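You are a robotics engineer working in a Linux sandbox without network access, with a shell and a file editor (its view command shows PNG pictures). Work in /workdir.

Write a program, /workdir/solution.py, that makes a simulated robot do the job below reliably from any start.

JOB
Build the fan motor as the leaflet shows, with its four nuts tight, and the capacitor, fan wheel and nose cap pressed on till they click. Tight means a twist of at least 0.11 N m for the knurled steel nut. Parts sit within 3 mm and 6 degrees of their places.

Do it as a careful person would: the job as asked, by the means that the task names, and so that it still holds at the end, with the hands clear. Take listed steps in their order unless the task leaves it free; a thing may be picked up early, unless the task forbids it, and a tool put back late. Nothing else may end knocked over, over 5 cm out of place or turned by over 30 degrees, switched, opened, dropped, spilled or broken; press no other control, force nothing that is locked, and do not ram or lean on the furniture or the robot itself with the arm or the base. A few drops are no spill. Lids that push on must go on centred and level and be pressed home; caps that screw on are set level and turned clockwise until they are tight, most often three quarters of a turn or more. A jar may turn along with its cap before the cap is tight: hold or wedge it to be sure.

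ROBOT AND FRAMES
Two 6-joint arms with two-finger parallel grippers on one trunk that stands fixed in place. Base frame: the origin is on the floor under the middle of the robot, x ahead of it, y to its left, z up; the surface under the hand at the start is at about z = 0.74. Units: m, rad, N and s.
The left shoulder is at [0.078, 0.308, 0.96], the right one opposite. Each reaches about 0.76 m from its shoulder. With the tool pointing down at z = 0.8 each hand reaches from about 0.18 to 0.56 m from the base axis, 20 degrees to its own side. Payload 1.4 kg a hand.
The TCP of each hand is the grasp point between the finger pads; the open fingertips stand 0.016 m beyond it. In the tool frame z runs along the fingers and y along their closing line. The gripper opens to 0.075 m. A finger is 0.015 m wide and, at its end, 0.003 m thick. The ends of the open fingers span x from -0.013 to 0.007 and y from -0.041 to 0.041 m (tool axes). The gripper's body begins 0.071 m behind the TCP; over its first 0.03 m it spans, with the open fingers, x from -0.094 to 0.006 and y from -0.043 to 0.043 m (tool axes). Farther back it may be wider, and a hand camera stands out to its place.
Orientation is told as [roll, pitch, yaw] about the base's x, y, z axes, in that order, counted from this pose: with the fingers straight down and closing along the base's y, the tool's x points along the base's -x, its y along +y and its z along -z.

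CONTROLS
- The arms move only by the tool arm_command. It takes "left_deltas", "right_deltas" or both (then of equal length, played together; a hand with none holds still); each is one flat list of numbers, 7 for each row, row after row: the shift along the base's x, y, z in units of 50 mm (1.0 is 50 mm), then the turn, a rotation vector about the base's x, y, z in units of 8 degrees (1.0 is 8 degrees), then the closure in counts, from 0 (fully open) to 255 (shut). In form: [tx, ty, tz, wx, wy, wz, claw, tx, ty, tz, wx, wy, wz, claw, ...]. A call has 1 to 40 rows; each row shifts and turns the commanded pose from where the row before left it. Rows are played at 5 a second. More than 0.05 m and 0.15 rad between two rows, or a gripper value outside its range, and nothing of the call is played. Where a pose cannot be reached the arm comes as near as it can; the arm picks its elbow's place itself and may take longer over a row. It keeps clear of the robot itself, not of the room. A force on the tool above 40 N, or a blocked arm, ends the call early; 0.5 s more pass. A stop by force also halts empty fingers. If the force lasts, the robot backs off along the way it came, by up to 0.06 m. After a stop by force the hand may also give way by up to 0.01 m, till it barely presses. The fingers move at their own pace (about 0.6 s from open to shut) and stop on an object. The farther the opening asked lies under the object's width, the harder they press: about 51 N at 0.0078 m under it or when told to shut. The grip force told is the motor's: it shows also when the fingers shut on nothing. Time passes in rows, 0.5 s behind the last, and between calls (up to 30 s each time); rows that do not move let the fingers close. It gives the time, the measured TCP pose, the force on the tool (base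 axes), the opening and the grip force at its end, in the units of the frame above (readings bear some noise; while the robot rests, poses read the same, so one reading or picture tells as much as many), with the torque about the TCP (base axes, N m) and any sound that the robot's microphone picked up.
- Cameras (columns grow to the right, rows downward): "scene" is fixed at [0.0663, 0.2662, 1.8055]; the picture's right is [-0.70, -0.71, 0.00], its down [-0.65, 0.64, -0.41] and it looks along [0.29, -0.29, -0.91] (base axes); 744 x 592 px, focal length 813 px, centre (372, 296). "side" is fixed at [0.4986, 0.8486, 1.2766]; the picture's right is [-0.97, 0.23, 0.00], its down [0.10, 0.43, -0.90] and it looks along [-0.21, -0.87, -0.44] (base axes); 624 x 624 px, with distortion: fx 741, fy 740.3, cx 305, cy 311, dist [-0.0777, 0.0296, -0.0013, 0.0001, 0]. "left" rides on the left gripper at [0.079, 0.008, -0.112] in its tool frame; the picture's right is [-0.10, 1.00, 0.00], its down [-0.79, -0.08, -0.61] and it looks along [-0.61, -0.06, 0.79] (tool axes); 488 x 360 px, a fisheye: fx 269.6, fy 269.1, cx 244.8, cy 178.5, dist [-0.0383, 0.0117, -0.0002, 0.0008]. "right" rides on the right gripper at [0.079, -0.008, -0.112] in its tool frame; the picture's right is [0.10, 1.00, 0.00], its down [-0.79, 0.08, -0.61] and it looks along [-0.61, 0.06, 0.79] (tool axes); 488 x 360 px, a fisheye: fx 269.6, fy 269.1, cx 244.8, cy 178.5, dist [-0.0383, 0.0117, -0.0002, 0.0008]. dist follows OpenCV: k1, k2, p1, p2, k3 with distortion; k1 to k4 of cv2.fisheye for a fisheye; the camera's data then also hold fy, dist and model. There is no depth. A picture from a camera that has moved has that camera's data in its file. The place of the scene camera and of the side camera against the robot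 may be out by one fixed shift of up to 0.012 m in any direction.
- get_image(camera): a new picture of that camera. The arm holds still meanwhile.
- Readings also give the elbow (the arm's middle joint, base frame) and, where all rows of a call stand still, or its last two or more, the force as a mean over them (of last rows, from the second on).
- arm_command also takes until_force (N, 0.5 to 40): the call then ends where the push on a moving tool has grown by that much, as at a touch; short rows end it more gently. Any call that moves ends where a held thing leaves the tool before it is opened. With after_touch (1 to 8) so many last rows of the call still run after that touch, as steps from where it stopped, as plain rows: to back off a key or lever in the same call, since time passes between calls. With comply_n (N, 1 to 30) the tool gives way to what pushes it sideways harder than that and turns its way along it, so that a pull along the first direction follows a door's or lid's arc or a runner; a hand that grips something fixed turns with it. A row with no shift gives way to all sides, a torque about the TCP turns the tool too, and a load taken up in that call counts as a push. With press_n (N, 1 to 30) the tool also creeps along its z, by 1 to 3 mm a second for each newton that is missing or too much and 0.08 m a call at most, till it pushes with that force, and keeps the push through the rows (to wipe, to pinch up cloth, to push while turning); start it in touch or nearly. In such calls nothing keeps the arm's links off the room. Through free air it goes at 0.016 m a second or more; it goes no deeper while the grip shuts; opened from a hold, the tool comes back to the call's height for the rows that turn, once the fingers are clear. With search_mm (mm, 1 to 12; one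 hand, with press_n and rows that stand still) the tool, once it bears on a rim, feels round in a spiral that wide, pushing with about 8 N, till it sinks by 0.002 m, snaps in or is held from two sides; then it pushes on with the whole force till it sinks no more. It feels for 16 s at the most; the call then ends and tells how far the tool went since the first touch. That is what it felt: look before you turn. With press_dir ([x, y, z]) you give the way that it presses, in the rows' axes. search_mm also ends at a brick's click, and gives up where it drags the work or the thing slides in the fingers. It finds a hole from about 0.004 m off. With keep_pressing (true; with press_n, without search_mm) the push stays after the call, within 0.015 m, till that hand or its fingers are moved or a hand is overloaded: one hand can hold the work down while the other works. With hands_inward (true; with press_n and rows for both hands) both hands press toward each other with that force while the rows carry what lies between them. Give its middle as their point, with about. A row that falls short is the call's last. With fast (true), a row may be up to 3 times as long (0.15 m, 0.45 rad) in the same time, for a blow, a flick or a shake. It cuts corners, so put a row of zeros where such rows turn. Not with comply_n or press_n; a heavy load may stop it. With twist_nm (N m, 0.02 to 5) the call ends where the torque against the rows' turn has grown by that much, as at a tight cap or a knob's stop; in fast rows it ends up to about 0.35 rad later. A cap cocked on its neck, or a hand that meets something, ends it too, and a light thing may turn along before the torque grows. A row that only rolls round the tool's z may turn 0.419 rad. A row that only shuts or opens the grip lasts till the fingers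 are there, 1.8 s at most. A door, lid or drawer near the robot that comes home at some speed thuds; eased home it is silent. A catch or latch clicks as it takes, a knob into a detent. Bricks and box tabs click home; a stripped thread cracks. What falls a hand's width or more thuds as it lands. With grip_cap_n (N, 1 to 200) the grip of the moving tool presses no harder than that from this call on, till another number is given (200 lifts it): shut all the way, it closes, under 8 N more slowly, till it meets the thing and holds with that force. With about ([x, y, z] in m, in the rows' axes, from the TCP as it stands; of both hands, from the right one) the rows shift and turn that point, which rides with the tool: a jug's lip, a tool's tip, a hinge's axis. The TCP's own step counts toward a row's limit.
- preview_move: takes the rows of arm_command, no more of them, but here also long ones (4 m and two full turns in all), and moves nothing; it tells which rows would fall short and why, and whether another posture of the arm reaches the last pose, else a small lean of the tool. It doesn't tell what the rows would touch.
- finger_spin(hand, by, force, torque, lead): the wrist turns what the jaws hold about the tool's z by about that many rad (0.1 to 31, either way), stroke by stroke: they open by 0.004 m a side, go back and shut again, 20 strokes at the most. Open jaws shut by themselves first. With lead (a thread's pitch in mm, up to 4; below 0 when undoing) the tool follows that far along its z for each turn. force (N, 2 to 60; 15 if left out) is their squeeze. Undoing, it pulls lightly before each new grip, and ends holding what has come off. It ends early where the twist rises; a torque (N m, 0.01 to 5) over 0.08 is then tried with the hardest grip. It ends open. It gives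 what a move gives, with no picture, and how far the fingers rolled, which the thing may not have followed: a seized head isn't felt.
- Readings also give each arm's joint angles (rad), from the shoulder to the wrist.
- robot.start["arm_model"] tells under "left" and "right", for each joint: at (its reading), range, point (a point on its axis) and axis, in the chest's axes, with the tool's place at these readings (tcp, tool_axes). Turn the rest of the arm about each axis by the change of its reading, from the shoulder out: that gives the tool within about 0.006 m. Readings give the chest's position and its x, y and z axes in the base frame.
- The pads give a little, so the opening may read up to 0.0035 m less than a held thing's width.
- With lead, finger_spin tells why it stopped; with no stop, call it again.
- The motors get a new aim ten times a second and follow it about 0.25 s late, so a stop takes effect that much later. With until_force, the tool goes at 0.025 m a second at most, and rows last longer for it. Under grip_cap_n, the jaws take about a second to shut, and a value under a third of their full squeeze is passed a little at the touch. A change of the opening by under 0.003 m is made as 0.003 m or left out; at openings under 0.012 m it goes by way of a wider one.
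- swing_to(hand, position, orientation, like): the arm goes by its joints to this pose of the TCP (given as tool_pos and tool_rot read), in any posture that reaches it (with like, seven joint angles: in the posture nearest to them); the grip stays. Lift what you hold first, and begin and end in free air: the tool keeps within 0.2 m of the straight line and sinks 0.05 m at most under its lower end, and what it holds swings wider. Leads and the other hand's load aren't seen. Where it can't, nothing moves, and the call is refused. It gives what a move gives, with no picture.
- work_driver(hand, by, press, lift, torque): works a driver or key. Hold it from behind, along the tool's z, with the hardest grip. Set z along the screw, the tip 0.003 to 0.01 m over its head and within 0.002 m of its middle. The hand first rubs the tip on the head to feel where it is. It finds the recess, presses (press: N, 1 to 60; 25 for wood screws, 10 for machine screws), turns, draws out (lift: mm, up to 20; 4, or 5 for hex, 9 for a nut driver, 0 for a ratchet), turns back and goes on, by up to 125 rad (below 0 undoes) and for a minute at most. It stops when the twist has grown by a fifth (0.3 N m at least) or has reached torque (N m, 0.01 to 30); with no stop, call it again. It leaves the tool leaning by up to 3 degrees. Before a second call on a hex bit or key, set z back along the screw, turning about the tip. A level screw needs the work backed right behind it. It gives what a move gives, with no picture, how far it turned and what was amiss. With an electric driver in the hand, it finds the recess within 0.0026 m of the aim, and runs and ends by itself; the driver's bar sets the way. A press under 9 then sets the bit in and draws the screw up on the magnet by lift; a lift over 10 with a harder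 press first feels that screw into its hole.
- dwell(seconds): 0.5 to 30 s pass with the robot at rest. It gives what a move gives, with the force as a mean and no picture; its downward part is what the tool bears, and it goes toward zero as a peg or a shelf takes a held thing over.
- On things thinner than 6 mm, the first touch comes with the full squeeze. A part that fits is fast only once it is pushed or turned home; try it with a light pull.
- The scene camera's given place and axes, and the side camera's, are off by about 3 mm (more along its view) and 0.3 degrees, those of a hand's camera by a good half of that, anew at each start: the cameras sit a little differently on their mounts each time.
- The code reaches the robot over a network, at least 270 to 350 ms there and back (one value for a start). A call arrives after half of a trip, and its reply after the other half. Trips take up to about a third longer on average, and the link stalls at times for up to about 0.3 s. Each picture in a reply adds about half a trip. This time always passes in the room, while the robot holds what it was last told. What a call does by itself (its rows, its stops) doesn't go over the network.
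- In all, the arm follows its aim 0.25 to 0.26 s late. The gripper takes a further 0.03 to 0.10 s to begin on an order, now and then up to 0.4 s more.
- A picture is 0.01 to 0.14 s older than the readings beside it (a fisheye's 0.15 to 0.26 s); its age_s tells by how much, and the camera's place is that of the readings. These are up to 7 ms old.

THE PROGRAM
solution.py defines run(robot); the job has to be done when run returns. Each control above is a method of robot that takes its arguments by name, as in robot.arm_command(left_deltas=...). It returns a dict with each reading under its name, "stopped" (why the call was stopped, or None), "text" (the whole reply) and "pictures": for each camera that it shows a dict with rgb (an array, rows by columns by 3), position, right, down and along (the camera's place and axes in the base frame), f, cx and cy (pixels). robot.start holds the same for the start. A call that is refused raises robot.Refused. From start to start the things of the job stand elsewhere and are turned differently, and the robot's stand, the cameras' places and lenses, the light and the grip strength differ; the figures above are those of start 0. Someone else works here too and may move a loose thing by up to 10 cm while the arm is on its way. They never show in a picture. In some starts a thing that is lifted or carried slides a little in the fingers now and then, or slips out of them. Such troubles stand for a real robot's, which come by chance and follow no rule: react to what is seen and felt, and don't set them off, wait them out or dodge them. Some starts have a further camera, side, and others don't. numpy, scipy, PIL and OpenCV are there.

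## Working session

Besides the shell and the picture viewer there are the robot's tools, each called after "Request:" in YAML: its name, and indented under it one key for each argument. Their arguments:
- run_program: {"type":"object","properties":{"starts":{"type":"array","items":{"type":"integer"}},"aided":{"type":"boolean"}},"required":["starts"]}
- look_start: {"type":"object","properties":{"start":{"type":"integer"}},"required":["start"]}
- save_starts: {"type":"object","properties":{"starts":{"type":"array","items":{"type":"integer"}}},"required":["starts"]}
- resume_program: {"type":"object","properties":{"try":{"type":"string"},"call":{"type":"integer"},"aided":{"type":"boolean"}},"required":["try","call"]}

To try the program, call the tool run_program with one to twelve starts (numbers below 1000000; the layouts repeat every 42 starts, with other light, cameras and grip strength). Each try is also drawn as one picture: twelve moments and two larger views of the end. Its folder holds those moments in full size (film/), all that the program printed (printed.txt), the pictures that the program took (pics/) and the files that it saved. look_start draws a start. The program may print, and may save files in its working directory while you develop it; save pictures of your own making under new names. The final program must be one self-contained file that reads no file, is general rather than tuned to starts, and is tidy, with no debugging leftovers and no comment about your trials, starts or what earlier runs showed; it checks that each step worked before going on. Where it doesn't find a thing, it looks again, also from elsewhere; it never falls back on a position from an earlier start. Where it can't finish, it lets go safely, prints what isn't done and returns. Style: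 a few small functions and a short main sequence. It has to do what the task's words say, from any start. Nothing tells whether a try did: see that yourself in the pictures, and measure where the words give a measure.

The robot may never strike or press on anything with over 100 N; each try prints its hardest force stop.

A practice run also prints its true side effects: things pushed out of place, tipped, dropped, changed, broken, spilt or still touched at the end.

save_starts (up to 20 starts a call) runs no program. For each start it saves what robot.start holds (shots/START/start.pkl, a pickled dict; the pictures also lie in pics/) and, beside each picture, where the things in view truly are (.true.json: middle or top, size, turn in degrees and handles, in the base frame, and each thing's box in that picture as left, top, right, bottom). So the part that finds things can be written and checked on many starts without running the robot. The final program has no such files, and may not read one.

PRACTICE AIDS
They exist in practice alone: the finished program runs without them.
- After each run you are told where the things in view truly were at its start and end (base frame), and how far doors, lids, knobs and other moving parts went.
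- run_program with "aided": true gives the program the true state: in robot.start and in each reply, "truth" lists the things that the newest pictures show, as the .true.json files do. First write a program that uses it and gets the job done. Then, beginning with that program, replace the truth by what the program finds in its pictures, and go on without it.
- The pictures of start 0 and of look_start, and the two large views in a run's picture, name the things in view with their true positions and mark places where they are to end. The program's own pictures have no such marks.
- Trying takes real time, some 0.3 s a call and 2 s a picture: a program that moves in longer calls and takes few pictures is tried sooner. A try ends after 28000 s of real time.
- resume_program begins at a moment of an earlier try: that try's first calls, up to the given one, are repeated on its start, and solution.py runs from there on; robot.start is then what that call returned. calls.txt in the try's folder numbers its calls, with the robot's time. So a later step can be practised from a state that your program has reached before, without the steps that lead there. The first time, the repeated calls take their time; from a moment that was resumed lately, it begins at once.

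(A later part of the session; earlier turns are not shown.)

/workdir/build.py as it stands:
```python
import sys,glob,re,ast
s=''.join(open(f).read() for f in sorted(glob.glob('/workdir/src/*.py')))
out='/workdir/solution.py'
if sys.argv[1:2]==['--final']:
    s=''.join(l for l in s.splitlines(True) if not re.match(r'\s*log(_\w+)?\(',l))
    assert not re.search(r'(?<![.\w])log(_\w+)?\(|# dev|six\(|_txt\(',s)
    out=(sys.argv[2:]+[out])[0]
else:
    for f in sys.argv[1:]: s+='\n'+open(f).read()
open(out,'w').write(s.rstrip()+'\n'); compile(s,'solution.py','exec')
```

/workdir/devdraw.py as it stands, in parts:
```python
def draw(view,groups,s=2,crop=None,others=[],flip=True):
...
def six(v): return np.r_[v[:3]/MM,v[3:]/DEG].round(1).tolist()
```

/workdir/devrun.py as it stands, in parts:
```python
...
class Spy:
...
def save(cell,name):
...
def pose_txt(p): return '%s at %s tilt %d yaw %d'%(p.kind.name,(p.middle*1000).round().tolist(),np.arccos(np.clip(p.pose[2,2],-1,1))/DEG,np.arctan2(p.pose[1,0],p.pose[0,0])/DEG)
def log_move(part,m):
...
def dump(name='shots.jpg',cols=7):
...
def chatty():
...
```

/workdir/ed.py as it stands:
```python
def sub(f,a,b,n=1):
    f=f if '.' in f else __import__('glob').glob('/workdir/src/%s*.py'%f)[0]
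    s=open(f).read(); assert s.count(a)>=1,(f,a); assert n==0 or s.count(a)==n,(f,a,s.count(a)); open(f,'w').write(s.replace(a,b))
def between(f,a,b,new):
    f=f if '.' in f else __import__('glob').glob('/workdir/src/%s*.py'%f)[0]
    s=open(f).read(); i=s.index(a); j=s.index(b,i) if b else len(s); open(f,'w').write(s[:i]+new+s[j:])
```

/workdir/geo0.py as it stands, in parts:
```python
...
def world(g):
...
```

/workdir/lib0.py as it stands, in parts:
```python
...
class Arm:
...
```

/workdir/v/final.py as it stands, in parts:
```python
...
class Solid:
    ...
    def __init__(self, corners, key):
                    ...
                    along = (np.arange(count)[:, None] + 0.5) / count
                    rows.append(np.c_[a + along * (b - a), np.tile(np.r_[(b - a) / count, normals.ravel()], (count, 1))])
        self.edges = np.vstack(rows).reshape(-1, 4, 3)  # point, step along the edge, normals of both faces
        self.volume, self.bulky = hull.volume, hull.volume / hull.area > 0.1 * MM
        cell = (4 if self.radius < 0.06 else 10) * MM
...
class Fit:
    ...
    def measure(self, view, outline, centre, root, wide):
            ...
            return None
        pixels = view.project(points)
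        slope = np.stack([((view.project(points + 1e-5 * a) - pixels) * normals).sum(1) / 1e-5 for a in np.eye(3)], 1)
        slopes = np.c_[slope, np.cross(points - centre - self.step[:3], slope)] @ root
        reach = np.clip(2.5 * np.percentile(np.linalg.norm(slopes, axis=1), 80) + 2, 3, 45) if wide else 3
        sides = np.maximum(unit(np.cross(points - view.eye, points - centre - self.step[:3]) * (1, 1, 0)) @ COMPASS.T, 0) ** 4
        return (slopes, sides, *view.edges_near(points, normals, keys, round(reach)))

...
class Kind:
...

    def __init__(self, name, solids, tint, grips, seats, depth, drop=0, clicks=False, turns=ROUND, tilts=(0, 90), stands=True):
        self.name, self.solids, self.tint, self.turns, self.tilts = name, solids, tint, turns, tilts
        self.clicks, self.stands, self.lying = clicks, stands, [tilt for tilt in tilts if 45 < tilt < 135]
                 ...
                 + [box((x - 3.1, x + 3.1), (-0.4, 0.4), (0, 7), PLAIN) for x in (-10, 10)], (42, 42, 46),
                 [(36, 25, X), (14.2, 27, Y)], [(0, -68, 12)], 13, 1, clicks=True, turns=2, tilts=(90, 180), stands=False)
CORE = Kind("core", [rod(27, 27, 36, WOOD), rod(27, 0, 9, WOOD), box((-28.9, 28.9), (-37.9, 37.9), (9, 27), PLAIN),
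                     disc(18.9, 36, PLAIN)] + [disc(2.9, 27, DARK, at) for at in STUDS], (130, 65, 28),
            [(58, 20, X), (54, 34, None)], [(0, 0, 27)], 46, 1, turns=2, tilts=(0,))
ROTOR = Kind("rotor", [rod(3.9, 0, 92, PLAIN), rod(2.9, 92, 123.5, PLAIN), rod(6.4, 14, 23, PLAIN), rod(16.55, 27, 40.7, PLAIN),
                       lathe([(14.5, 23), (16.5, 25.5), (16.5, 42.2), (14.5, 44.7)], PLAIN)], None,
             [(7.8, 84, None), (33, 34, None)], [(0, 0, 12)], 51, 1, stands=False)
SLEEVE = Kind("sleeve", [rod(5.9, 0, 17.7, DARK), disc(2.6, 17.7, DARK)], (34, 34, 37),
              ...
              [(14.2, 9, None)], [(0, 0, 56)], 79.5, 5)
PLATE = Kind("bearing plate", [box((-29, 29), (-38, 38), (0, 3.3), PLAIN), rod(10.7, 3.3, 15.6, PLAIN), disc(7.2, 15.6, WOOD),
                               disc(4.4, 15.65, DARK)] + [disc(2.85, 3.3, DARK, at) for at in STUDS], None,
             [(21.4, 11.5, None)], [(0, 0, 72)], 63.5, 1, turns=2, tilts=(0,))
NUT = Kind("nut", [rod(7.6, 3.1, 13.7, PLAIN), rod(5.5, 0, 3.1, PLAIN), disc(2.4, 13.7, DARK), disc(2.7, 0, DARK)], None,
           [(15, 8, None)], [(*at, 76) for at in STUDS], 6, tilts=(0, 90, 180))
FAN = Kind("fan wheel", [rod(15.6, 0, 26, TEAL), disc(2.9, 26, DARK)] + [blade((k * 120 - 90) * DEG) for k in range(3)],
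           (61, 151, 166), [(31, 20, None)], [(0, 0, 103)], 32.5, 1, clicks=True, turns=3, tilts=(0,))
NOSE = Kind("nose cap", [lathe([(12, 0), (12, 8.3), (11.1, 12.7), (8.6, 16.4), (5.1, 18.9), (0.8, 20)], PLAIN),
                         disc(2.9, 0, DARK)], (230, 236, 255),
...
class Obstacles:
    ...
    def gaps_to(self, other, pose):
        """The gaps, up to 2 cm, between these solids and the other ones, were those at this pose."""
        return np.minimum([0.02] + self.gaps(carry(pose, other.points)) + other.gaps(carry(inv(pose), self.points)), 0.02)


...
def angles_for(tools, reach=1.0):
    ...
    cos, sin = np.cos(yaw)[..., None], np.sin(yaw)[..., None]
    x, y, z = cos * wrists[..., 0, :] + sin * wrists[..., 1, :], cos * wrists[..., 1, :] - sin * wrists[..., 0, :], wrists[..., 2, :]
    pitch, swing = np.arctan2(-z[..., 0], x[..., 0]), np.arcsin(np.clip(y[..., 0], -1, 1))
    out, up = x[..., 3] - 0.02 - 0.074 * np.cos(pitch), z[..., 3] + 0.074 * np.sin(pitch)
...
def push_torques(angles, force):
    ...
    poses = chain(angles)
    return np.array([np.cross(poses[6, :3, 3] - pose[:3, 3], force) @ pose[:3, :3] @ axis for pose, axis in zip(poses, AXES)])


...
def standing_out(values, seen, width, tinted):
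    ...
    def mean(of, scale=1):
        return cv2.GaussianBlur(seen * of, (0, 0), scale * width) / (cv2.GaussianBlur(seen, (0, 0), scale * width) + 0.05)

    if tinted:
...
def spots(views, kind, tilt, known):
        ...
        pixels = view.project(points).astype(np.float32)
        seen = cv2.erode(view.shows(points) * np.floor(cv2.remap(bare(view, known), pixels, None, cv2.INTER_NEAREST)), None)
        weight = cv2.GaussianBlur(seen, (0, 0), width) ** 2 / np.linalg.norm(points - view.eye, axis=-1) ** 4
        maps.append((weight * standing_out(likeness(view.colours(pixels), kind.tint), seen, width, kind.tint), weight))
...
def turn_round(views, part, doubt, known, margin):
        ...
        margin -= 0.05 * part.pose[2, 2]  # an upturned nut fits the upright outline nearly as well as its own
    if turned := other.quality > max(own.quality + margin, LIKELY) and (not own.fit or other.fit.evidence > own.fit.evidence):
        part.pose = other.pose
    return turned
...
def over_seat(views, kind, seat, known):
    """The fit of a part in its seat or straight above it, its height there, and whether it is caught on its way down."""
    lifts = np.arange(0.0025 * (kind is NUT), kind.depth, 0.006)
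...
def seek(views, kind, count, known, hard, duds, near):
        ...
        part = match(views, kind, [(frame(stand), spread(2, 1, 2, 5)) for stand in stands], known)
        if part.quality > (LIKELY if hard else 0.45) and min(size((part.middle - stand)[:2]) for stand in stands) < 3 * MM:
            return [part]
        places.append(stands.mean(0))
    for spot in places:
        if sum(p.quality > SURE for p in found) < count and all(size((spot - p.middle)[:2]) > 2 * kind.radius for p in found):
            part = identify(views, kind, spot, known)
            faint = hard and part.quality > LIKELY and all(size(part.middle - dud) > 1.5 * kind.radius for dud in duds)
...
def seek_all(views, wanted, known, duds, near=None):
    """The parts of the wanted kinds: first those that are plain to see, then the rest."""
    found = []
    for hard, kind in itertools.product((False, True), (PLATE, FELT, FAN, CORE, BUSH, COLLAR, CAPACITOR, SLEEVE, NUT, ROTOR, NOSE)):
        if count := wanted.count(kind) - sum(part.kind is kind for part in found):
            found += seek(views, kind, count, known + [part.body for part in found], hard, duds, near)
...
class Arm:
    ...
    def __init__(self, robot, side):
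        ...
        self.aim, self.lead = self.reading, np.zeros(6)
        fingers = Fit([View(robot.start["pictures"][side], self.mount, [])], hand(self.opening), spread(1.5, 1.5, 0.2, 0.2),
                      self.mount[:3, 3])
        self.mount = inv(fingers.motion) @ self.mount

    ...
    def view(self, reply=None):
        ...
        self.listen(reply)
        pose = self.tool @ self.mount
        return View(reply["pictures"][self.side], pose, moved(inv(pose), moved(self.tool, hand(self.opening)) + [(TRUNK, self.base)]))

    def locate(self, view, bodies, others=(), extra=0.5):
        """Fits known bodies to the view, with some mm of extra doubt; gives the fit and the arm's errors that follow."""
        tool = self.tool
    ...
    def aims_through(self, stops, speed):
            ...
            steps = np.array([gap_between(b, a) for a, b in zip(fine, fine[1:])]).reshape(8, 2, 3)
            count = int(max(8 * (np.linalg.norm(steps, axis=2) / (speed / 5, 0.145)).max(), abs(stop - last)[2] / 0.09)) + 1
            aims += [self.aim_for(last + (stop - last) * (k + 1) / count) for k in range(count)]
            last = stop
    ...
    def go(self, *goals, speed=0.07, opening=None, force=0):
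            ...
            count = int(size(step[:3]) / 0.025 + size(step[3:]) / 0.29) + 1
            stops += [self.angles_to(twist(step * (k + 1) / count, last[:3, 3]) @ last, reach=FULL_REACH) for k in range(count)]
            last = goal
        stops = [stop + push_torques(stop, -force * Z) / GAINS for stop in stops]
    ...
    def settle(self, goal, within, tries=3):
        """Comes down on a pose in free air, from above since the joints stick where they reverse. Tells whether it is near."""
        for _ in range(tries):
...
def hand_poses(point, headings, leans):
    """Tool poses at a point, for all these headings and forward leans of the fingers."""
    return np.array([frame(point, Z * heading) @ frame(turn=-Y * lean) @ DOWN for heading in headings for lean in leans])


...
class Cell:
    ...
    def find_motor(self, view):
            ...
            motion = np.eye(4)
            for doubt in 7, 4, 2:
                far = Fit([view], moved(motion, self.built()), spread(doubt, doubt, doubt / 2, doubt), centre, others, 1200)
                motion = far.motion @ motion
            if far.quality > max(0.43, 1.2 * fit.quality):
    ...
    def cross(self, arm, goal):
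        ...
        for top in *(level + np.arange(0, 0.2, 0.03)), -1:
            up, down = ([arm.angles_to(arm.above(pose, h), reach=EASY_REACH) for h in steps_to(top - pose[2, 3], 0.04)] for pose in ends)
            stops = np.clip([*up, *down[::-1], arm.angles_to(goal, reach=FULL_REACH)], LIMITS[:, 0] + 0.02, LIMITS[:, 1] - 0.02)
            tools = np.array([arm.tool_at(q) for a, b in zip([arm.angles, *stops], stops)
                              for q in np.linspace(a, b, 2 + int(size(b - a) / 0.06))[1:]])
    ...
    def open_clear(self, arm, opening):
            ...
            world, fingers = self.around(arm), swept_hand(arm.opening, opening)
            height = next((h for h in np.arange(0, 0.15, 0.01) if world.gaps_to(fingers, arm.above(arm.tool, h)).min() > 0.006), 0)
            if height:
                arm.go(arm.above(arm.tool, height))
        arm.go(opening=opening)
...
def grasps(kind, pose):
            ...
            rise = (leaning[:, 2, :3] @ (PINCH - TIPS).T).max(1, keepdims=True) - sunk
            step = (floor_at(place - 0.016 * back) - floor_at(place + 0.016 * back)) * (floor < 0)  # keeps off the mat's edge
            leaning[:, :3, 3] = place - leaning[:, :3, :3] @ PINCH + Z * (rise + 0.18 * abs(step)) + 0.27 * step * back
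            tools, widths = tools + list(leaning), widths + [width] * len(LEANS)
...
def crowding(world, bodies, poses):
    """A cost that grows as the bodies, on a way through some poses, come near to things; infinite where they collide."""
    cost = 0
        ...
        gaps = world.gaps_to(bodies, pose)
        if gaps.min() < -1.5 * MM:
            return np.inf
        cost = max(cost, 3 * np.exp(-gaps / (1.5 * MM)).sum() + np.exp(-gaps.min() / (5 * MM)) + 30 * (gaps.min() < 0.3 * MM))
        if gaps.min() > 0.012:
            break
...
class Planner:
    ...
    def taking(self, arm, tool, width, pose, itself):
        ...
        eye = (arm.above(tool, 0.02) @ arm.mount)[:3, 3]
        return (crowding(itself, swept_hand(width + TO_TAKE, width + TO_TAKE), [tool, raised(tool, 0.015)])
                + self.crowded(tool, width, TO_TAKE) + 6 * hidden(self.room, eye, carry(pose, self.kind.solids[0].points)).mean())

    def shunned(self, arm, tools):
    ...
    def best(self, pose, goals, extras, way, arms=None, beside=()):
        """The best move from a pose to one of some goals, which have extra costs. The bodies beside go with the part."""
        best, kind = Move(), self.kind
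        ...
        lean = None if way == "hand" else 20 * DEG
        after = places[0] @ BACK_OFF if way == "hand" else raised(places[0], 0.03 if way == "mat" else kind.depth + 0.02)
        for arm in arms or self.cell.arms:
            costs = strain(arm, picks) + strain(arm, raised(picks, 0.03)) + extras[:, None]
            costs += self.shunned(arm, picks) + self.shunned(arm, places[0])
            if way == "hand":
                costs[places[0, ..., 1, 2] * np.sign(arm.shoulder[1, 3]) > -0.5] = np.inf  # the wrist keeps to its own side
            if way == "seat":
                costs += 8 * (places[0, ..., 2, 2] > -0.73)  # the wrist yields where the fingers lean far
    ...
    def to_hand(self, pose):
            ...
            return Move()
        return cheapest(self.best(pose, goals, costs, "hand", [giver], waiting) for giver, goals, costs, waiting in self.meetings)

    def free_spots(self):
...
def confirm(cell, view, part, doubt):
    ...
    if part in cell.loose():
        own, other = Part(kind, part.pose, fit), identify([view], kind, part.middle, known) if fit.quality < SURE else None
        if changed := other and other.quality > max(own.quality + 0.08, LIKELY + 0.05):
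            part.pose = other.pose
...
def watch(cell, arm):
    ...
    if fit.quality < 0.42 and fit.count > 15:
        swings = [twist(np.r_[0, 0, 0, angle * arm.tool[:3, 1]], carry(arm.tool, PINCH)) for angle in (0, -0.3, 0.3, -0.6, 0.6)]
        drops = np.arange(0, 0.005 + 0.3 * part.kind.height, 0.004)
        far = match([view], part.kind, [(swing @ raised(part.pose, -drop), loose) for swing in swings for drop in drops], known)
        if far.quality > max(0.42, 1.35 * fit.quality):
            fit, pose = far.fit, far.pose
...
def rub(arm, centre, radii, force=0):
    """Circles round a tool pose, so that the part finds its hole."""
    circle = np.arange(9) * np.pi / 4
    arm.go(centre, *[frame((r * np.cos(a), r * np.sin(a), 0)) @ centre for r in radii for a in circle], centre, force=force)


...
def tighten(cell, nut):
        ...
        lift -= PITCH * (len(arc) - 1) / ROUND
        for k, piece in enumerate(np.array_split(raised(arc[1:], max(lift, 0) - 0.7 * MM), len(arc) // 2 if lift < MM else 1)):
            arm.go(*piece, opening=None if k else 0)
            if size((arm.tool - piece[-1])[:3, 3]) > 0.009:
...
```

```bash
cd /workdir && awk '/===== 16cap/{f=1} f' runs/039_start522695/log.txt | grep -E "MOVE|refit|other|again|watch" | cut -c1-200 | head -14; cat > t104.py <<'E'
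exec(open('dev.py').read())
r,s='039',522695
vs=kept(first(f'runs/{r}_start{s}/views_*.pkl')); cell=load(R,first(f'runs/{r}_start{s}/ck_survey*.pkl'))
old=[p for p in cell.parts if p.kind is NOSE][0]; cell.parts.remove(old)
new=seek_all(vs,[NOSE],cell.room(cell.arms[0]),[])[0]
items=[]
for v in facing(vs,old.middle)[:3]:
    items+=[(draw(v,b,8,(old.middle,20,20)),t) for b,t in (([],''),([[old.body]],'old'),([[new.body]],'new'))]
v,p,m=shot(r,s,[x for x in shots(r,s) if x[4]=='nose cap'][0][0])
items+=[(draw(v,b,4,(old.middle,40,40)),t) for b,t in (([],''),([[old.body]],'old'),([[new.body]],'new'))]
sheet(items,6)
known=cell.room(cell.arms[0])
for spot in list(spots(vs,NOSE,0,known))[:2]+list(spots(vs,NOSE,125,known))[:2]:
  for k in range(2):
    p=identify(vs,NOSE,spot,known); print(spot,pose_txt(p),p.quality,p.fit.quality)
print(match(vs,NOSE,[(old.pose,spread(1,1,5,5))],known).quality)
E
python3 t104.py
```

```text
MOVE mat 17.8 nose cap at [-43.0, -458.0, -2.0] tilt 106 yaw 179 right head -89 lean 35 q [-0.6, 0.9, -0.1, 0.4, -0.5, 0.9] -> right head -45 lean -31 q [-0.3, 0.9, -0.0, 1.2, 0.2, 0.4] nose cap at [-
  refit nose cap q 0.61 n 45 [-0.9, -0.4, -0.0, 0.0, 0.0, 1.1]
  other   own 0.50
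  refit nose cap q 0.57 n 48 [0.1, -0.5, -0.0, 0.0, -0.0, -0.2]
  refit nose cap q 0.62 n 37 [0.0, -0.0, 0.1, 0.4, 0.0, -0.2]
  watch firm 0.56 n 37 [0.0, 0.0, -0.1, 0.0, 0.0, -0.0] slid 0.56 [0.0, 0.1, 0.6, 5.8, 0.1, 1.3]
  watch firm 0.48 n 36 [0.1, 0.1, -0.1, 0.1, 0.1, 0.0] slid 0.64 [0.4, -0.3, -1.5, 2.4, 2.4, 1.8]
  again nose cap at [-147.0, -163.0, 13.0] tilt 0 yaw 0 q 0.45
MOVE seat 2.6 nose cap at [-147.0, -163.0, 13.0] tilt 0 yaw 0 right head 0 lean 20 q [-0.1, 0.3, 0.9, 0.1, 0.0, -0.1] -> right head 14 lean 20 q [0.3, 0.6, -0.2, 0.9, -0.0, 0.1] 
  refit nose cap q 0.59 n 43 [0.2, -0.4, 0.0, -0.0, 0.0, 0.1]
  other   own 0.48
  refit nose cap q 0.49 n 47 [0.0, 0.0, 0.0, 0.0, -0.0, -0.2]
  refit nose cap q 0.33 n 37 [0.0, -0.0, 0.3, 0.0, 0.1, -0.0]
  watch firm 0.54 n 39 [0.0, 0.0, 0.0, -0.0, -0.0, 0.0] slid 0.61 [0.2, 0.0, -0.1, 0.0, -2.9, 0.3]
[-0.042      -0.464       0.00173667] nose cap at [-42.0, -465.0, -4.0] tilt 147 yaw -36 0.5291330374545516 0.5747479544764957
[-0.042      -0.464       0.00173667] nose cap at [-42.0, -465.0, -4.0] tilt 149 yaw 132 0.5357388908643989 0.5819232780078815
[-0.114       0.368       0.01273667] nose cap at [-119.0, 369.0, 9.0] tilt 123 yaw -92 0.32090025332857586 0.3771985433862208
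[-0.114       0.368       0.01273667] nose cap at [-119.0, 369.0, 9.0] tilt 123 yaw -92 0.32567867170124576 0.3828152807716398
[-0.04       -0.466      -0.00184262] nose cap at [-42.0, -466.0, -2.0] tilt 136 yaw 34 0.5199085062059137 0.5643451306679577
[-0.04       -0.466      -0.00184262] nose cap at [-42.0, -466.0, -2.0] tilt 136 yaw 35 0.5207532698861015 0.5652620963720931
[-0.112       0.37        0.00915738] nose cap at [-119.0, 370.0, 9.0] tilt 114 yaw 2 0.2909381449184754 0.3363972300619872
[-0.112       0.37        0.00915738] nose cap at [-119.0, 369.0, 9.0] tilt 123 yaw -92 0.33678657741663587 0.4069504477117683
0.5211474187674092
```

View /workdir/v/a.jpg

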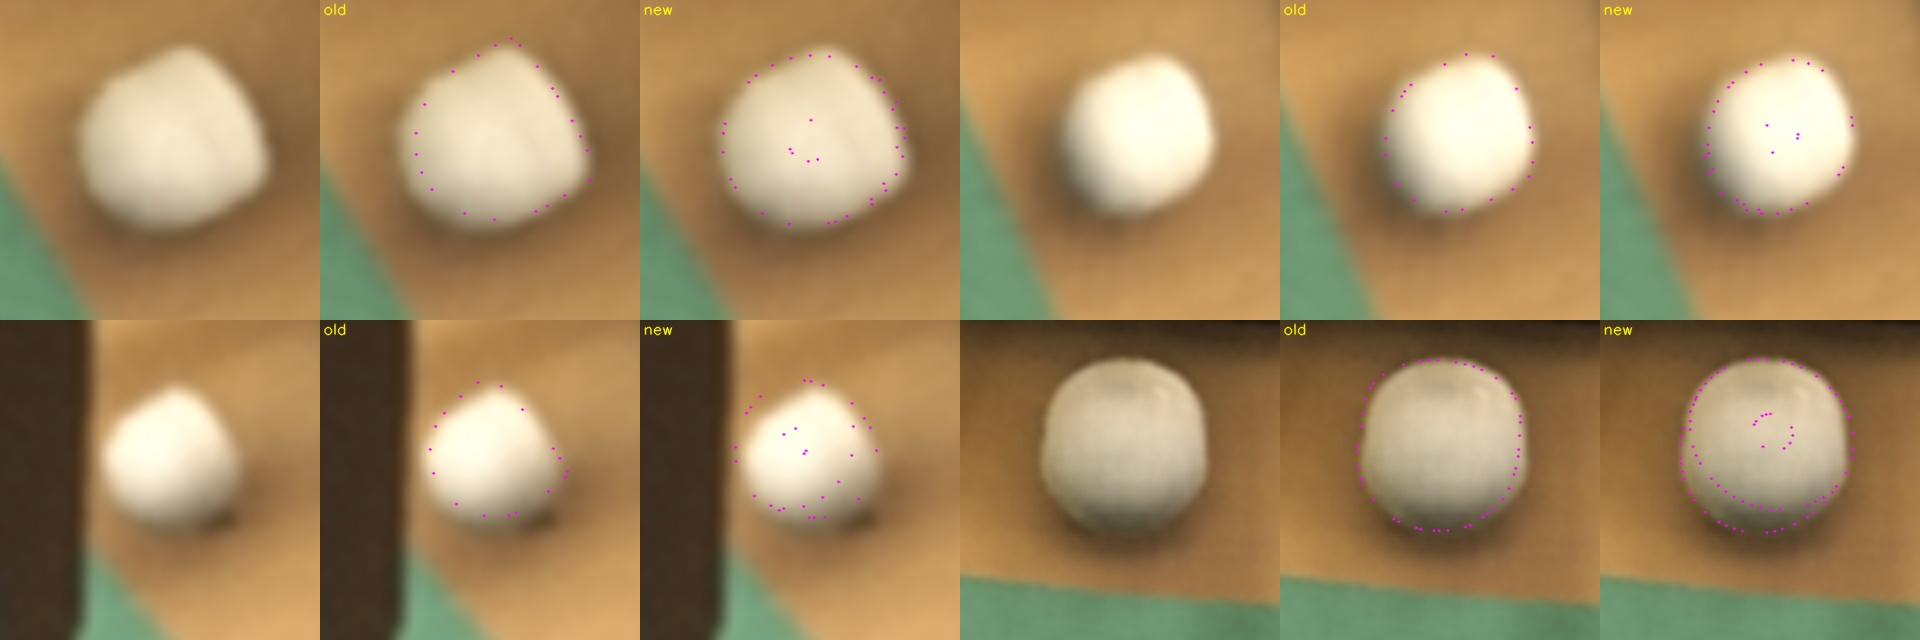

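```bash
cd /workdir && cat > t105.py <<'E'
exec(open('dev.py').read())
data=[]
for run,s in [('039',s) for s in (943862,79859,853462,8913,645944,20134,522695,451293,698054,719322,729160)]+[('038',s) for s in (102,103,115)]:
    for x in [x for x in shots(run,s) if x[4]=='nose cap'][-7:]:
        v,p,m=shot(run,s,x[0]); data.append((v,p.pose))
ly=[]
for r,s in (('039',522695),('039',853462),('037',63),('037',64),('038',91)):
    vs=kept(first(f'runs/{r}_start{s}/views_*.pkl')); cell=load(R,first(f'runs/{r}_start{s}/ck_survey*.pkl'))
    old=[p for p in cell.parts if p.kind is NOSE][0]; cell.parts.remove(old); ly.append((facing(vs,old.middle),old,cell.room(cell.arms[0])))
P={'old':[(11.8, 0), (11.8, 8), (10.9, 13), (8.6, 17.3), (5, 20.3), (1, 21.5)],
'a':[(11.9,0),(11.9,8),(11,12.5),(8.5,16.5),(4.8,19.5),(0.8,21.3)],
'b':[(11.9,0),(11.9,8),(11.1,12.7),(8.7,16.7),(5.1,19.4),(0.8,20.7)],
'c':[(11.4,0),(12,1),(12,8),(11.1,13),(8.7,17.2),(5.1,20),(0.8,21.3)],
'd':[(10.8,0),(12,1.2),(12,8.5),(11.1,13.2),(8.7,17.4),(5.1,20.3),(0.8,21.6)],
'e':[(11.2,0),(12,0.8),(12,8),(11.1,12.8),(8.7,16.9),(5.1,19.7),(0.8,21)],
'f':[(11.5,0),(12,8),(11.1,12.8),(8.7,17),(5.1,19.8),(0.8,21.1)],
'g':[(10.8,0),(12,1.2),(12,8),(11.1,12.8),(8.7,16.9),(5.1,19.7),(0.8,21)],
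}
for name in sys.argv[1:]:
    prof=P[name]; solids=[lathe(prof,PLAIN),disc(2.9,0,DARK)]
    q=np.array([Fit([v],[(solids,pose)],spread(1,1,.3,.3),carry(pose,.01*Z),[],100).quality for v,pose in data])
    NOSE.__init__("nose cap",solids,(230, 236, 255),[(23, 8, None)], [(0, 0, 129)], 6.5, 1, clicks=True, tilts=(0, 125, 165))
    t=''
    for vs,old,known in ly:
        p=identify(vs,NOSE,old.middle,known); t+=' | %.2f off %d'%(p.quality,np.arccos(np.clip(p.pose[:3,2]@old.pose[:3,2],-1,1))/DEG)
    print(name,q.reshape(-1,7).mean(0).round(2),q.mean().round(3),t,flush=True)
E
(python3 t105.py old a b c > o1.txt 2>&1 &) ; python3 t105.py d e f g; sleep 3; cat o1.txt
```

```text
d [0.67 0.6  0.5  0.7  0.79 0.8  0.82] 0.698  | 0.51 off 17 | 0.45 off 11 | 0.53 off 5 | 0.46 off 18 | 0.65 off 8
e [0.67 0.6  0.52 0.72 0.82 0.81 0.8 ] 0.706  | 0.51 off 18 | 0.47 off 10 | 0.53 off 4 | 0.55 off 13 | 0.67 off 6
f [0.66 0.59 0.49 0.68 0.76 0.77 0.77] 0.673  | 0.59 off 3 | 0.53 off 4 | 0.57 off 3 | 0.49 off 3 | 0.69 off 0
g [0.65 0.59 0.54 0.72 0.8  0.8  0.74] 0.691  | 0.49 off 99 | 0.48 off 8 | 0.53 off 7 | 0.43 off 13 | 0.66 off 7
old [0.64 0.55 0.46 0.64 0.71 0.73 0.78] 0.643  | 0.60 off 0 | 0.47 off 5 | 0.58 off 0 | 0.44 off 11 | 0.72 off 3
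a [0.67 0.59 0.51 0.7  0.78 0.78 0.78] 0.688  | 0.60 off 2 | 0.54 off 12 | 0.56 off 1 | 0.53 off 1 | 0.71 off 2
b [0.68 0.6  0.51 0.69 0.78 0.8  0.82] 0.698  | 0.55 off 102 | 0.51 off 12 | 0.55 off 1 | 0.52 off 1 | 0.73 off 2
c [0.67 0.6  0.48 0.68 0.77 0.79 0.82] 0.687  | 0.56 off 102 | 0.45 off 12 | 0.58 off 2 | 0.48 off 11 | 0.72 off 3
```

```bash
cd /workdir && python3 - <<'E'
from ed import *
sub('d_parts','[(12, 0), (12, 8.3), (11.1, 12.7), (8.6, 16.4), (5.1, 18.9), (0.8, 20)]','[(11.9, 0), (11.9, 8), (11, 12.5), (8.5, 16.5), (4.8, 19.5), (0.8, 21.3)]')
E
python3 build.py --final v/before.py && python3 - <<'E'
import os; os.chdir('/workdir')
from ed import *
sub('b_shape','''                    rows.append(np.c_[a + along * (b - a), np.tile(np.r_[(b - a) / count, normals.ravel()], (count, 1))])
''','''                    rows.append(np.c_[a + along * (b - a),
                                      np.tile(np.r_[(b - a) / count, normals.ravel()], (count, 1))])
''')
sub('c_vision','''        sides = np.maximum(unit(np.cross(points - view.eye, points - centre - self.step[:3]) * (1, 1, 0)) @ COMPASS.T, 0) ** 4
''','''        sides = np.maximum(unit(np.cross(points - view.eye, levers) * (1, 1, 0)) @ COMPASS.T, 0) ** 4
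''')
sub('c_vision','np.cross(points - centre - self.step[:3], slope)','np.cross(levers, slope)')
sub('c_vision','''        pixels = view.project(points)
        slope =''','''        pixels, levers = view.project(points), points - centre - self.step[:3]
        slope =''')
sub('d_parts','clicks=False, turns=ROUND, tilts=(0, 90), stands=True):','clicks=False, turns=ROUND, tilts=(0, 90),\n                 stands=True):')
sub('d_parts','13, 1, clicks=True, turns=2, tilts=(90, 180), stands=False)','13, 1, clicks=True, turns=2, tilts=(90, 180),\n                 stands=False)')
sub('d_parts','''rod(6.4, 14, 23, PLAIN), rod(16.55, 27, 40.7, PLAIN),
                       lathe(''','''rod(6.4, 14, 23, PLAIN),
                       rod(16.55, 27, 40.7, PLAIN),
                       lathe(''')
sub('d_parts','''rod(10.7, 3.3, 15.6, PLAIN), disc(7.2, 15.6, WOOD),
                               disc(4.4, 15.65, DARK)] + [disc(2.85, 3.3, DARK, at) for at in STUDS], None,''','''rod(10.7, 3.3, 15.6, PLAIN),
                               disc(7.2, 15.6, WOOD), disc(4.4, 15.65, DARK)]
             + [disc(2.85, 3.3, DARK, at) for at in STUDS], None,''')
sub('d_parts','''disc(2.7, 0, DARK)], None,
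           [(15''','''disc(2.7, 0, DARK)],
           None, [(15''')
sub('d_parts','''        return np.minimum([0.02] + self.gaps(carry(pose, other.points)) + other.gaps(carry(inv(pose), self.points)), 0.02)
''','''        gaps = self.gaps(carry(pose, other.points)) + other.gaps(carry(inv(pose), self.points))
        return np.minimum([0.02] + gaps, 0.02)
''')
sub('e_chain','''    x, y, z = cos * wrists[..., 0, :] + sin * wrists[..., 1, :], cos * wrists[..., 1, :] - sin * wrists[..., 0, :], wrists[..., 2, :]
''','''    ahead, left, z = (wrists[..., row, :] for row in range(3))
    x, y = cos * ahead + sin * left, cos * left - sin * ahead
''')
sub('e_chain','@ pose[:3, :3] @ axis for pose, axis in zip(poses, AXES)])','@ pose[:3, :3] @ axis\n                     for pose, axis in zip(poses, AXES)])')
sub('e_find','''        return cv2.GaussianBlur(seen * of, (0, 0), scale * width) / (cv2.GaussianBlur(seen, (0, 0), scale * width) + 0.05)
''','''        total, weight = (cv2.GaussianBlur(layer, (0, 0), scale * width) for layer in (seen * of, seen))
        return total / (weight + 0.05)
''')
sub('e_find','''        seen = cv2.erode(view.shows(points) * np.floor(cv2.remap(bare(view, known), pixels, None, cv2.INTER_NEAREST)), None)
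''','''        free = np.floor(cv2.remap(bare(view, known), pixels, None, cv2.INTER_NEAREST))
        seen = cv2.erode(view.shows(points) * free, None)
''')
sub('e_find','''    if turned := other.quality > max(own.quality + margin, LIKELY) and (not own.fit or other.fit.evidence > own.fit.evidence):
''','''    better = other.quality > max(own.quality + margin, LIKELY)
    if turned := better and (not own.fit or other.fit.evidence > own.fit.evidence):
''')
sub('e_find','The fit of a part in its seat or straight above it, its height there, and whether it is caught on its way down.','The fit of a part in or straight above its seat, its height there, and whether it is caught on its way down.')
sub('e_find','''        if part.quality > (LIKELY if hard else 0.45) and min(size((part.middle - stand)[:2]) for stand in stands) < 3 * MM:
''','''        if part.quality > (LIKELY if hard else 0.45) and cdist([part.middle[:2]], stands[:, :2]).min() < 3 * MM:
''')
sub('e_find','''        if sum(p.quality > SURE for p in found) < count and all(size((spot - p.middle)[:2]) > 2 * kind.radius for p in found):
''','''        taken = any(size((spot - p.middle)[:2]) <= 2 * kind.radius for p in found)
        if not taken and sum(p.quality > SURE for p in found) < count:
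''')
sub('e_find','''    found = []
    for hard, kind in itertools.product((False, True), (PLATE, FELT, FAN, CORE, BUSH, COLLAR, CAPACITOR, SLEEVE, NUT, ROTOR, NOSE)):
''','''    found, kinds = [], (PLATE, FELT, FAN, CORE, BUSH, COLLAR, CAPACITOR, SLEEVE, NUT, ROTOR, NOSE)
    for hard, kind in itertools.product((False, True), kinds):
''')
sub('f_arm','''        fingers = Fit([View(robot.start["pictures"][side], self.mount, [])], hand(self.opening), spread(1.5, 1.5, 0.2, 0.2),
                      self.mount[:3, 3])
''','''        view = View(robot.start["pictures"][side], self.mount, [])
        fingers = Fit([view], hand(self.opening), spread(1.5, 1.5, 0.2, 0.2), view.eye)
''')
sub('f_arm','''        pose = self.tool @ self.mount
        return View(reply["pictures"][self.side], pose, moved(inv(pose), moved(self.tool, hand(self.opening)) + [(TRUNK, self.base)]))
''','''        pose, own = self.tool @ self.mount, moved(self.tool, hand(self.opening)) + [(TRUNK, self.base)]
        return View(reply["pictures"][self.side], pose, moved(inv(pose), own))
''')
sub('f_arm',"with some mm of extra doubt; gives the fit and the arm's errors that follow.","with some mm of extra doubt; gives the fit and the arm's new errors.")
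sub('f_arm','''            count = int(max(8 * (np.linalg.norm(steps, axis=2) / (speed / 5, 0.145)).max(), abs(stop - last)[2] / 0.09)) + 1
''','''            rows = 8 * np.linalg.norm(steps, axis=2) / (speed / 5, 0.145)
            count = int(max(rows.max(), abs(stop - last)[2] / 0.09)) + 1
''')
sub('f_arm','reach=FULL_REACH) for k in range(count)]','reach=FULL_REACH)\n                      for k in range(count)]')
sub('f_arm',"Comes down on a pose in free air, from above since the joints stick where they reverse. Tells whether it is near.","Comes to a pose in free air, from above since joints stick where they reverse. Tells whether it is near.")
sub('g_cell','@ DOWN for heading in headings for lean in leans])','@ DOWN\n                     for heading in headings for lean in leans])')
sub('g_cell','''                far = Fit([view], moved(motion, self.built()), spread(doubt, doubt, doubt / 2, doubt), centre, others, 1200)
''','''                far = Fit([view], moved(motion, self.built()), spread(by, by, by / 2, by), centre, others, 1200)
''')
sub('g_cell','for doubt in 7, 4, 2:','for by in 7, 4, 2:')
sub('g_cell','''            up, down = ([arm.angles_to(arm.above(pose, h), reach=EASY_REACH) for h in steps_to(top - pose[2, 3], 0.04)] for pose in ends)
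            stops = np.clip([*up, *down[::-1], arm.angles_to(goal, reach=FULL_REACH)], LIMITS[:, 0] + 0.02, LIMITS[:, 1] - 0.02)
''','''            up, down = ([arm.above(pose, h) for h in steps_to(top - pose[2, 3], 0.04)] for pose in ends)
            stops = [arm.angles_to(pose, reach=EASY_REACH) for pose in up + down[::-1]]
            stops = np.clip(stops + [arm.angles_to(goal, reach=FULL_REACH)], LIMITS[:, 0] + 0.02, LIMITS[:, 1] - 0.02)
''')
sub('g_cell','''            height = next((h for h in np.arange(0, 0.15, 0.01) if world.gaps_to(fingers, arm.above(arm.tool, h)).min() > 0.006), 0)
            if height:
''','''            roomy = (h for h in np.arange(0, 0.15, 0.01) if world.gaps_to(fingers, arm.above(arm.tool, h)).min() > 0.006)
            if height := next(roomy, 0):
''')
sub('g_cell','''            roomy = (h for h in np.arange(0, 0.15, 0.01) if''','''            free = (h for h in np.arange(0, 0.15, 0.01) if''')
sub('g_cell','next(roomy, 0)','next(free, 0)')
sub('h_plan','''            step = (floor_at(place - 0.016 * back) - floor_at(place + 0.016 * back)) * (floor < 0)  # keeps off the mat's edge
''','''            step = (floor_at(place - 0.016 * back) - floor_at(place + 0.016 * back)) * (floor < 0)  # the mat's edge
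''')
sub('h_plan','A cost that grows as the bodies, on a way through some poses, come near to things; infinite where they collide.','A cost that grows as the bodies come near to things on a way through some poses; infinite if they collide.')
sub('h_plan','''        cost = max(cost, 3 * np.exp(-gaps / (1.5 * MM)).sum() + np.exp(-gaps.min() / (5 * MM)) + 30 * (gaps.min() < 0.3 * MM))
        if gaps.min() > 0.012:''','''        cost = max(cost, 3 * np.exp(-gaps / (1.5 * MM)).sum() + np.exp(-least / (5 * MM)) + 30 * (least < 0.3 * MM))
        if least > 0.012:''')
sub('h_plan','''        if gaps.min() < -1.5 * MM:
            return np.inf''','''        if (least := gaps.min()) < -1.5 * MM:
            return np.inf''')
sub('h_plan','''        return (crowding(itself, swept_hand(width + TO_TAKE, width + TO_TAKE), [tool, raised(tool, 0.015)])
                + self.crowded(tool, width, TO_TAKE) + 6 * hidden(self.room, eye, carry(pose, self.kind.solids[0].points)).mean())
''','''        unseen = hidden(self.room, eye, carry(pose, self.kind.solids[0].points)).mean()
        return (crowding(itself, swept_hand(width + TO_TAKE, width + TO_TAKE), [tool, raised(tool, 0.015)])
                + self.crowded(tool, width, TO_TAKE) + 6 * unseen)
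''')
sub('h_plan','The best move from a pose to one of some goals, which have extra costs. The bodies beside go with the part.','The best move from a pose to one of some goals, each with an extra cost. Bodies beside go with the part.')
sub('h_plan','''        after = places[0] @ BACK_OFF if way == "hand" else raised(places[0], 0.03 if way == "mat" else kind.depth + 0.02)
''','''        rise = 0.03 if way == "mat" else kind.depth + 0.02
        after = places[0] @ BACK_OFF if way == "hand" else raised(places[0], rise)
''')
sub('h_plan','''            if way == "hand":
                costs[places[0, ..., 1, 2] * np.sign(arm.shoulder[1, 3]) > -0.5] = np.inf  # the wrist keeps to its own side
''','''            if way == "hand":  # the wrist keeps to its own side
                costs[places[0, ..., 1, 2] * np.sign(arm.shoulder[1, 3]) > -0.5] = np.inf
''')
sub('h_plan','[giver], waiting) for giver, goals','[giver], waiting)\n                        for giver, goals')
sub('i_work','''        own, other = Part(kind, part.pose, fit), identify([view], kind, part.middle, known) if fit.quality < SURE else None
''','''        own = Part(kind, part.pose, fit)
        other = identify([view], kind, part.middle, known) if fit.quality < SURE else None
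''')
sub('i_work','''        swings = [twist(np.r_[0, 0, 0, angle * arm.tool[:3, 1]], carry(arm.tool, PINCH)) for angle in (0, -0.3, 0.3, -0.6, 0.6)]
        drops = np.arange(0, 0.005 + 0.3 * part.kind.height, 0.004)
        far = match([view], part.kind, [(swing @ raised(part.pose, -drop), loose) for swing in swings for drop in drops], known)
''','''        guesses = [(twist(np.r_[0, 0, 0, swing * arm.tool[:3, 1]], carry(arm.tool, PINCH)) @ raised(part.pose, -drop), loose)
                   for swing in (0, -0.3, 0.3, -0.6, 0.6) for drop in np.arange(0, 0.005 + 0.3 * part.kind.height, 0.004)]
        far = match([view], part.kind, guesses, known)
''')
sub('i_work','''        guesses = [(twist(np.r_[0, 0, 0, swing * arm.tool[:3, 1]], carry(arm.tool, PINCH)) @ raised(part.pose, -drop), loose)
                   for swing in (0, -0.3, 0.3, -0.6, 0.6) for drop in np.arange(0, 0.005 + 0.3 * part.kind.height, 0.004)]
''','''        axis, pivot = arm.tool[:3, 1], carry(arm.tool, PINCH)
        drops = np.arange(0, 0.005 + 0.3 * part.kind.height, 0.004)
        guesses = [(twist(np.r_[0, 0, 0, swing * axis], pivot) @ raised(part.pose, -drop), loose)
                   for swing in (0, -0.3, 0.3, -0.6, 0.6) for drop in drops]
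''')
sub('i_work','''    circle = np.arange(9) * np.pi / 4
    arm.go(centre, *[frame((r * np.cos(a), r * np.sin(a), 0)) @ centre for r in radii for a in circle], centre, force=force)
''','''    circles = [frame(radius * COMPASS[k % 8]) @ centre for radius in radii for k in range(9)]
    arm.go(centre, *circles, centre, force=force)
''')
sub('i_work','''        for k, piece in enumerate(np.array_split(raised(arc[1:], max(lift, 0) - 0.7 * MM), len(arc) // 2 if lift < MM else 1)):
''','''        pieces = np.array_split(raised(arc[1:], max(lift, 0) - 0.7 * MM), len(arc) // 2 if lift < MM else 1)
        for k, piece in enumerate(pieces):
''')
E
python3 build.py --final v/final.py && wc -l v/final.py && awk 'length>120' v/final.py; diff v/before.py v/final.py | wc -l; python3 lint.py v/final.py | grep -v "unused local"
```

```text
1713 v/final.py
218
unused globals ['run']
unused defs ['run']
unused attrs []
```

```bash
cd /workdir && python3 - <<'E'
from ed import *
between('i_work','def run(robot):',None,'''def run(robot):
    cell, mishaps = Cell(robot), (Trouble, robot.Refused)
    steps = [(kind, seat) for kind in STEPS for seat in kind.seats]
    try:
        cell.find_bench()
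        while steps:
            install(cell, *steps[0])
            steps.pop(0)
    except mishaps as trouble:
        print("stopped:", trouble, "- not done:", ", ".join(kind.name for kind, _ in steps))
        with suppress(*mishaps):
            clear_hands(cell)
    for arm in cell.arms:
        with suppress(*mishaps):
            cell.park(arm)
''')
E
cat > xd.py <<'E'
_run,_install,_count=run,install,itertools.count()
def install(cell,kind,seat):
    name='%02d%s'%(next(_count),kind.name.split()[-1]); log('=====',name)
    try: _install(cell,kind,seat)
    except Exception: log('FAILED',traceback.format_exc()); save(cell,'fail'); raise
    finally: dump('s_%s.jpg'%name)
    save(cell,name)
def run(robot):
    LIMIT.update(real=7300,troubles=30); chatty(); _run(Spy(robot))
E
python3 build.py devdraw.py devrun.py xd.py && timeout 200 python3 t95.py && cat > t106.py <<'E'
exec(open('dev.py').read())
log=lambda *a:None
r,s='039',943862
vs=kept(first(f'runs/{r}_start{s}/views_*.pkl')); cell=load(R,first(f'runs/{r}_start{s}/ck_survey*.pkl')); cell.parts=[]
cell.parts=seek_all(vs,[k for k in STEPS for _ in k.seats],cell.room(cell.arms[0]),[]); print(judge(s,cell.parts))
log=print
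part=cell.find(CAPACITOR); m=Planner(cell,part,CAPACITOR.seats[0]).next_move(); log_move(part,m)
for arm in cell.arms: arm.play=lambda aims,behind=0: print('play',len(aims))
cell.travel(m.arm,m.arm.above(part.pose@inv(m.hold),.03)); cell.open_clear(m.arm,.08)
class RR: start=pickle.load(open(sorted(glob.glob('shots/*/start.pkl'))[0],'rb')); Refused=Exception
a=Arm(RR,'left'); print(six(gap_between(a.mount,MOUNTS['left']))); v=a.view(RR.start); print(len(v.riders))
E
python3 t106.py; python3 - <<'E'
import numpy as np
rng=np.random.default_rng()
print([int(rng.integers(30,23000))*42+l for l in (38,34,2,4,6,28,35,41,25,10,12,13)])
E
```

```text
felt ring at [1.0, 0.0, 23.0] tilt 0 yaw -179
  in seat? felt ring 0.78 0.72 lift -1.8
[('felt ring at [0.0, 0.0, 19.0] tilt 0 yaw 0', True)]
[1.0, 0.0, 0.0, 0.0, 0.0, 0.0]
the motor has moved
[11.0, -4.0, 3.5, -1.1, -4.0, 8.0]
[11.3, -4.1, 3.5, -1.2, -4.5, 8.2]
8 right head 23 lean 0 q [0.4, 0.7, -0.2, 1.1, -0.0, 0.0]
11 left head 23 lean 35 q [-1.0, 0.8, -0.4, 1.0, 0.6, -1.4]
9 right head 113 lean 0 q [0.7, 0.6, -0.0, 0.9, 0.0, -1.3]
10 right head 113 lean 35 q [0.2, 0.4, 0.3, 0.9, 0.7, -1.8]
MOVE seat 1.3 fan wheel at [10.0, -309.0, 18.0] tilt 0 yaw 0 right head 0 lean 15 q [-0.4, 0.5, 0.4, 0.4, 0.1, -0.3] -> right head 8 lean 19 q [0.5, 0.3, 0.2, 0.7, -0.1, 0.4] 
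1 [0.5, -0.2, 1.8, 0.1, -0.1, 0.1] 0.04
1 [3.2, 2.4, -9.8, -0.1, 0.6, -0.0] 0.19
20 [0.8, 0.1, 0.6, 0.1, -0.0, 0.1] 0.055
1 [0.7, -0.2, 2.4, 0.1, -0.1, 0.2] 0.04
bush: 59 capa: 48 ring: 70 core: 67 roto: 64 coll: 67 slee: 61 58 55 51 plat: 61 nut: 53 51 51 45 whee: 70 cap: 49
MOVE seat 1.1 capacitor at [-53.0, -153.0, 22.0] tilt 2 yaw 0 right head 0 lean 20 q [-0.1, 0.3, 0.7, 0.2, 0.1, -0.0] -> right head 0 lean 20 q [0.2, 0.4, 0.5, 0.3, -0.0, 0.2] 
   cross ends [20. 20.] margin 2.0 top 0.178
play 19
play 1
[-1.9, -1.5, 0.3, -0.0, -0.0, 0.1]
4
[724790, 509032, 464480, 601444, 728118, 370300, 191429, 356201, 176761, 562852, 7446, 713005]
```

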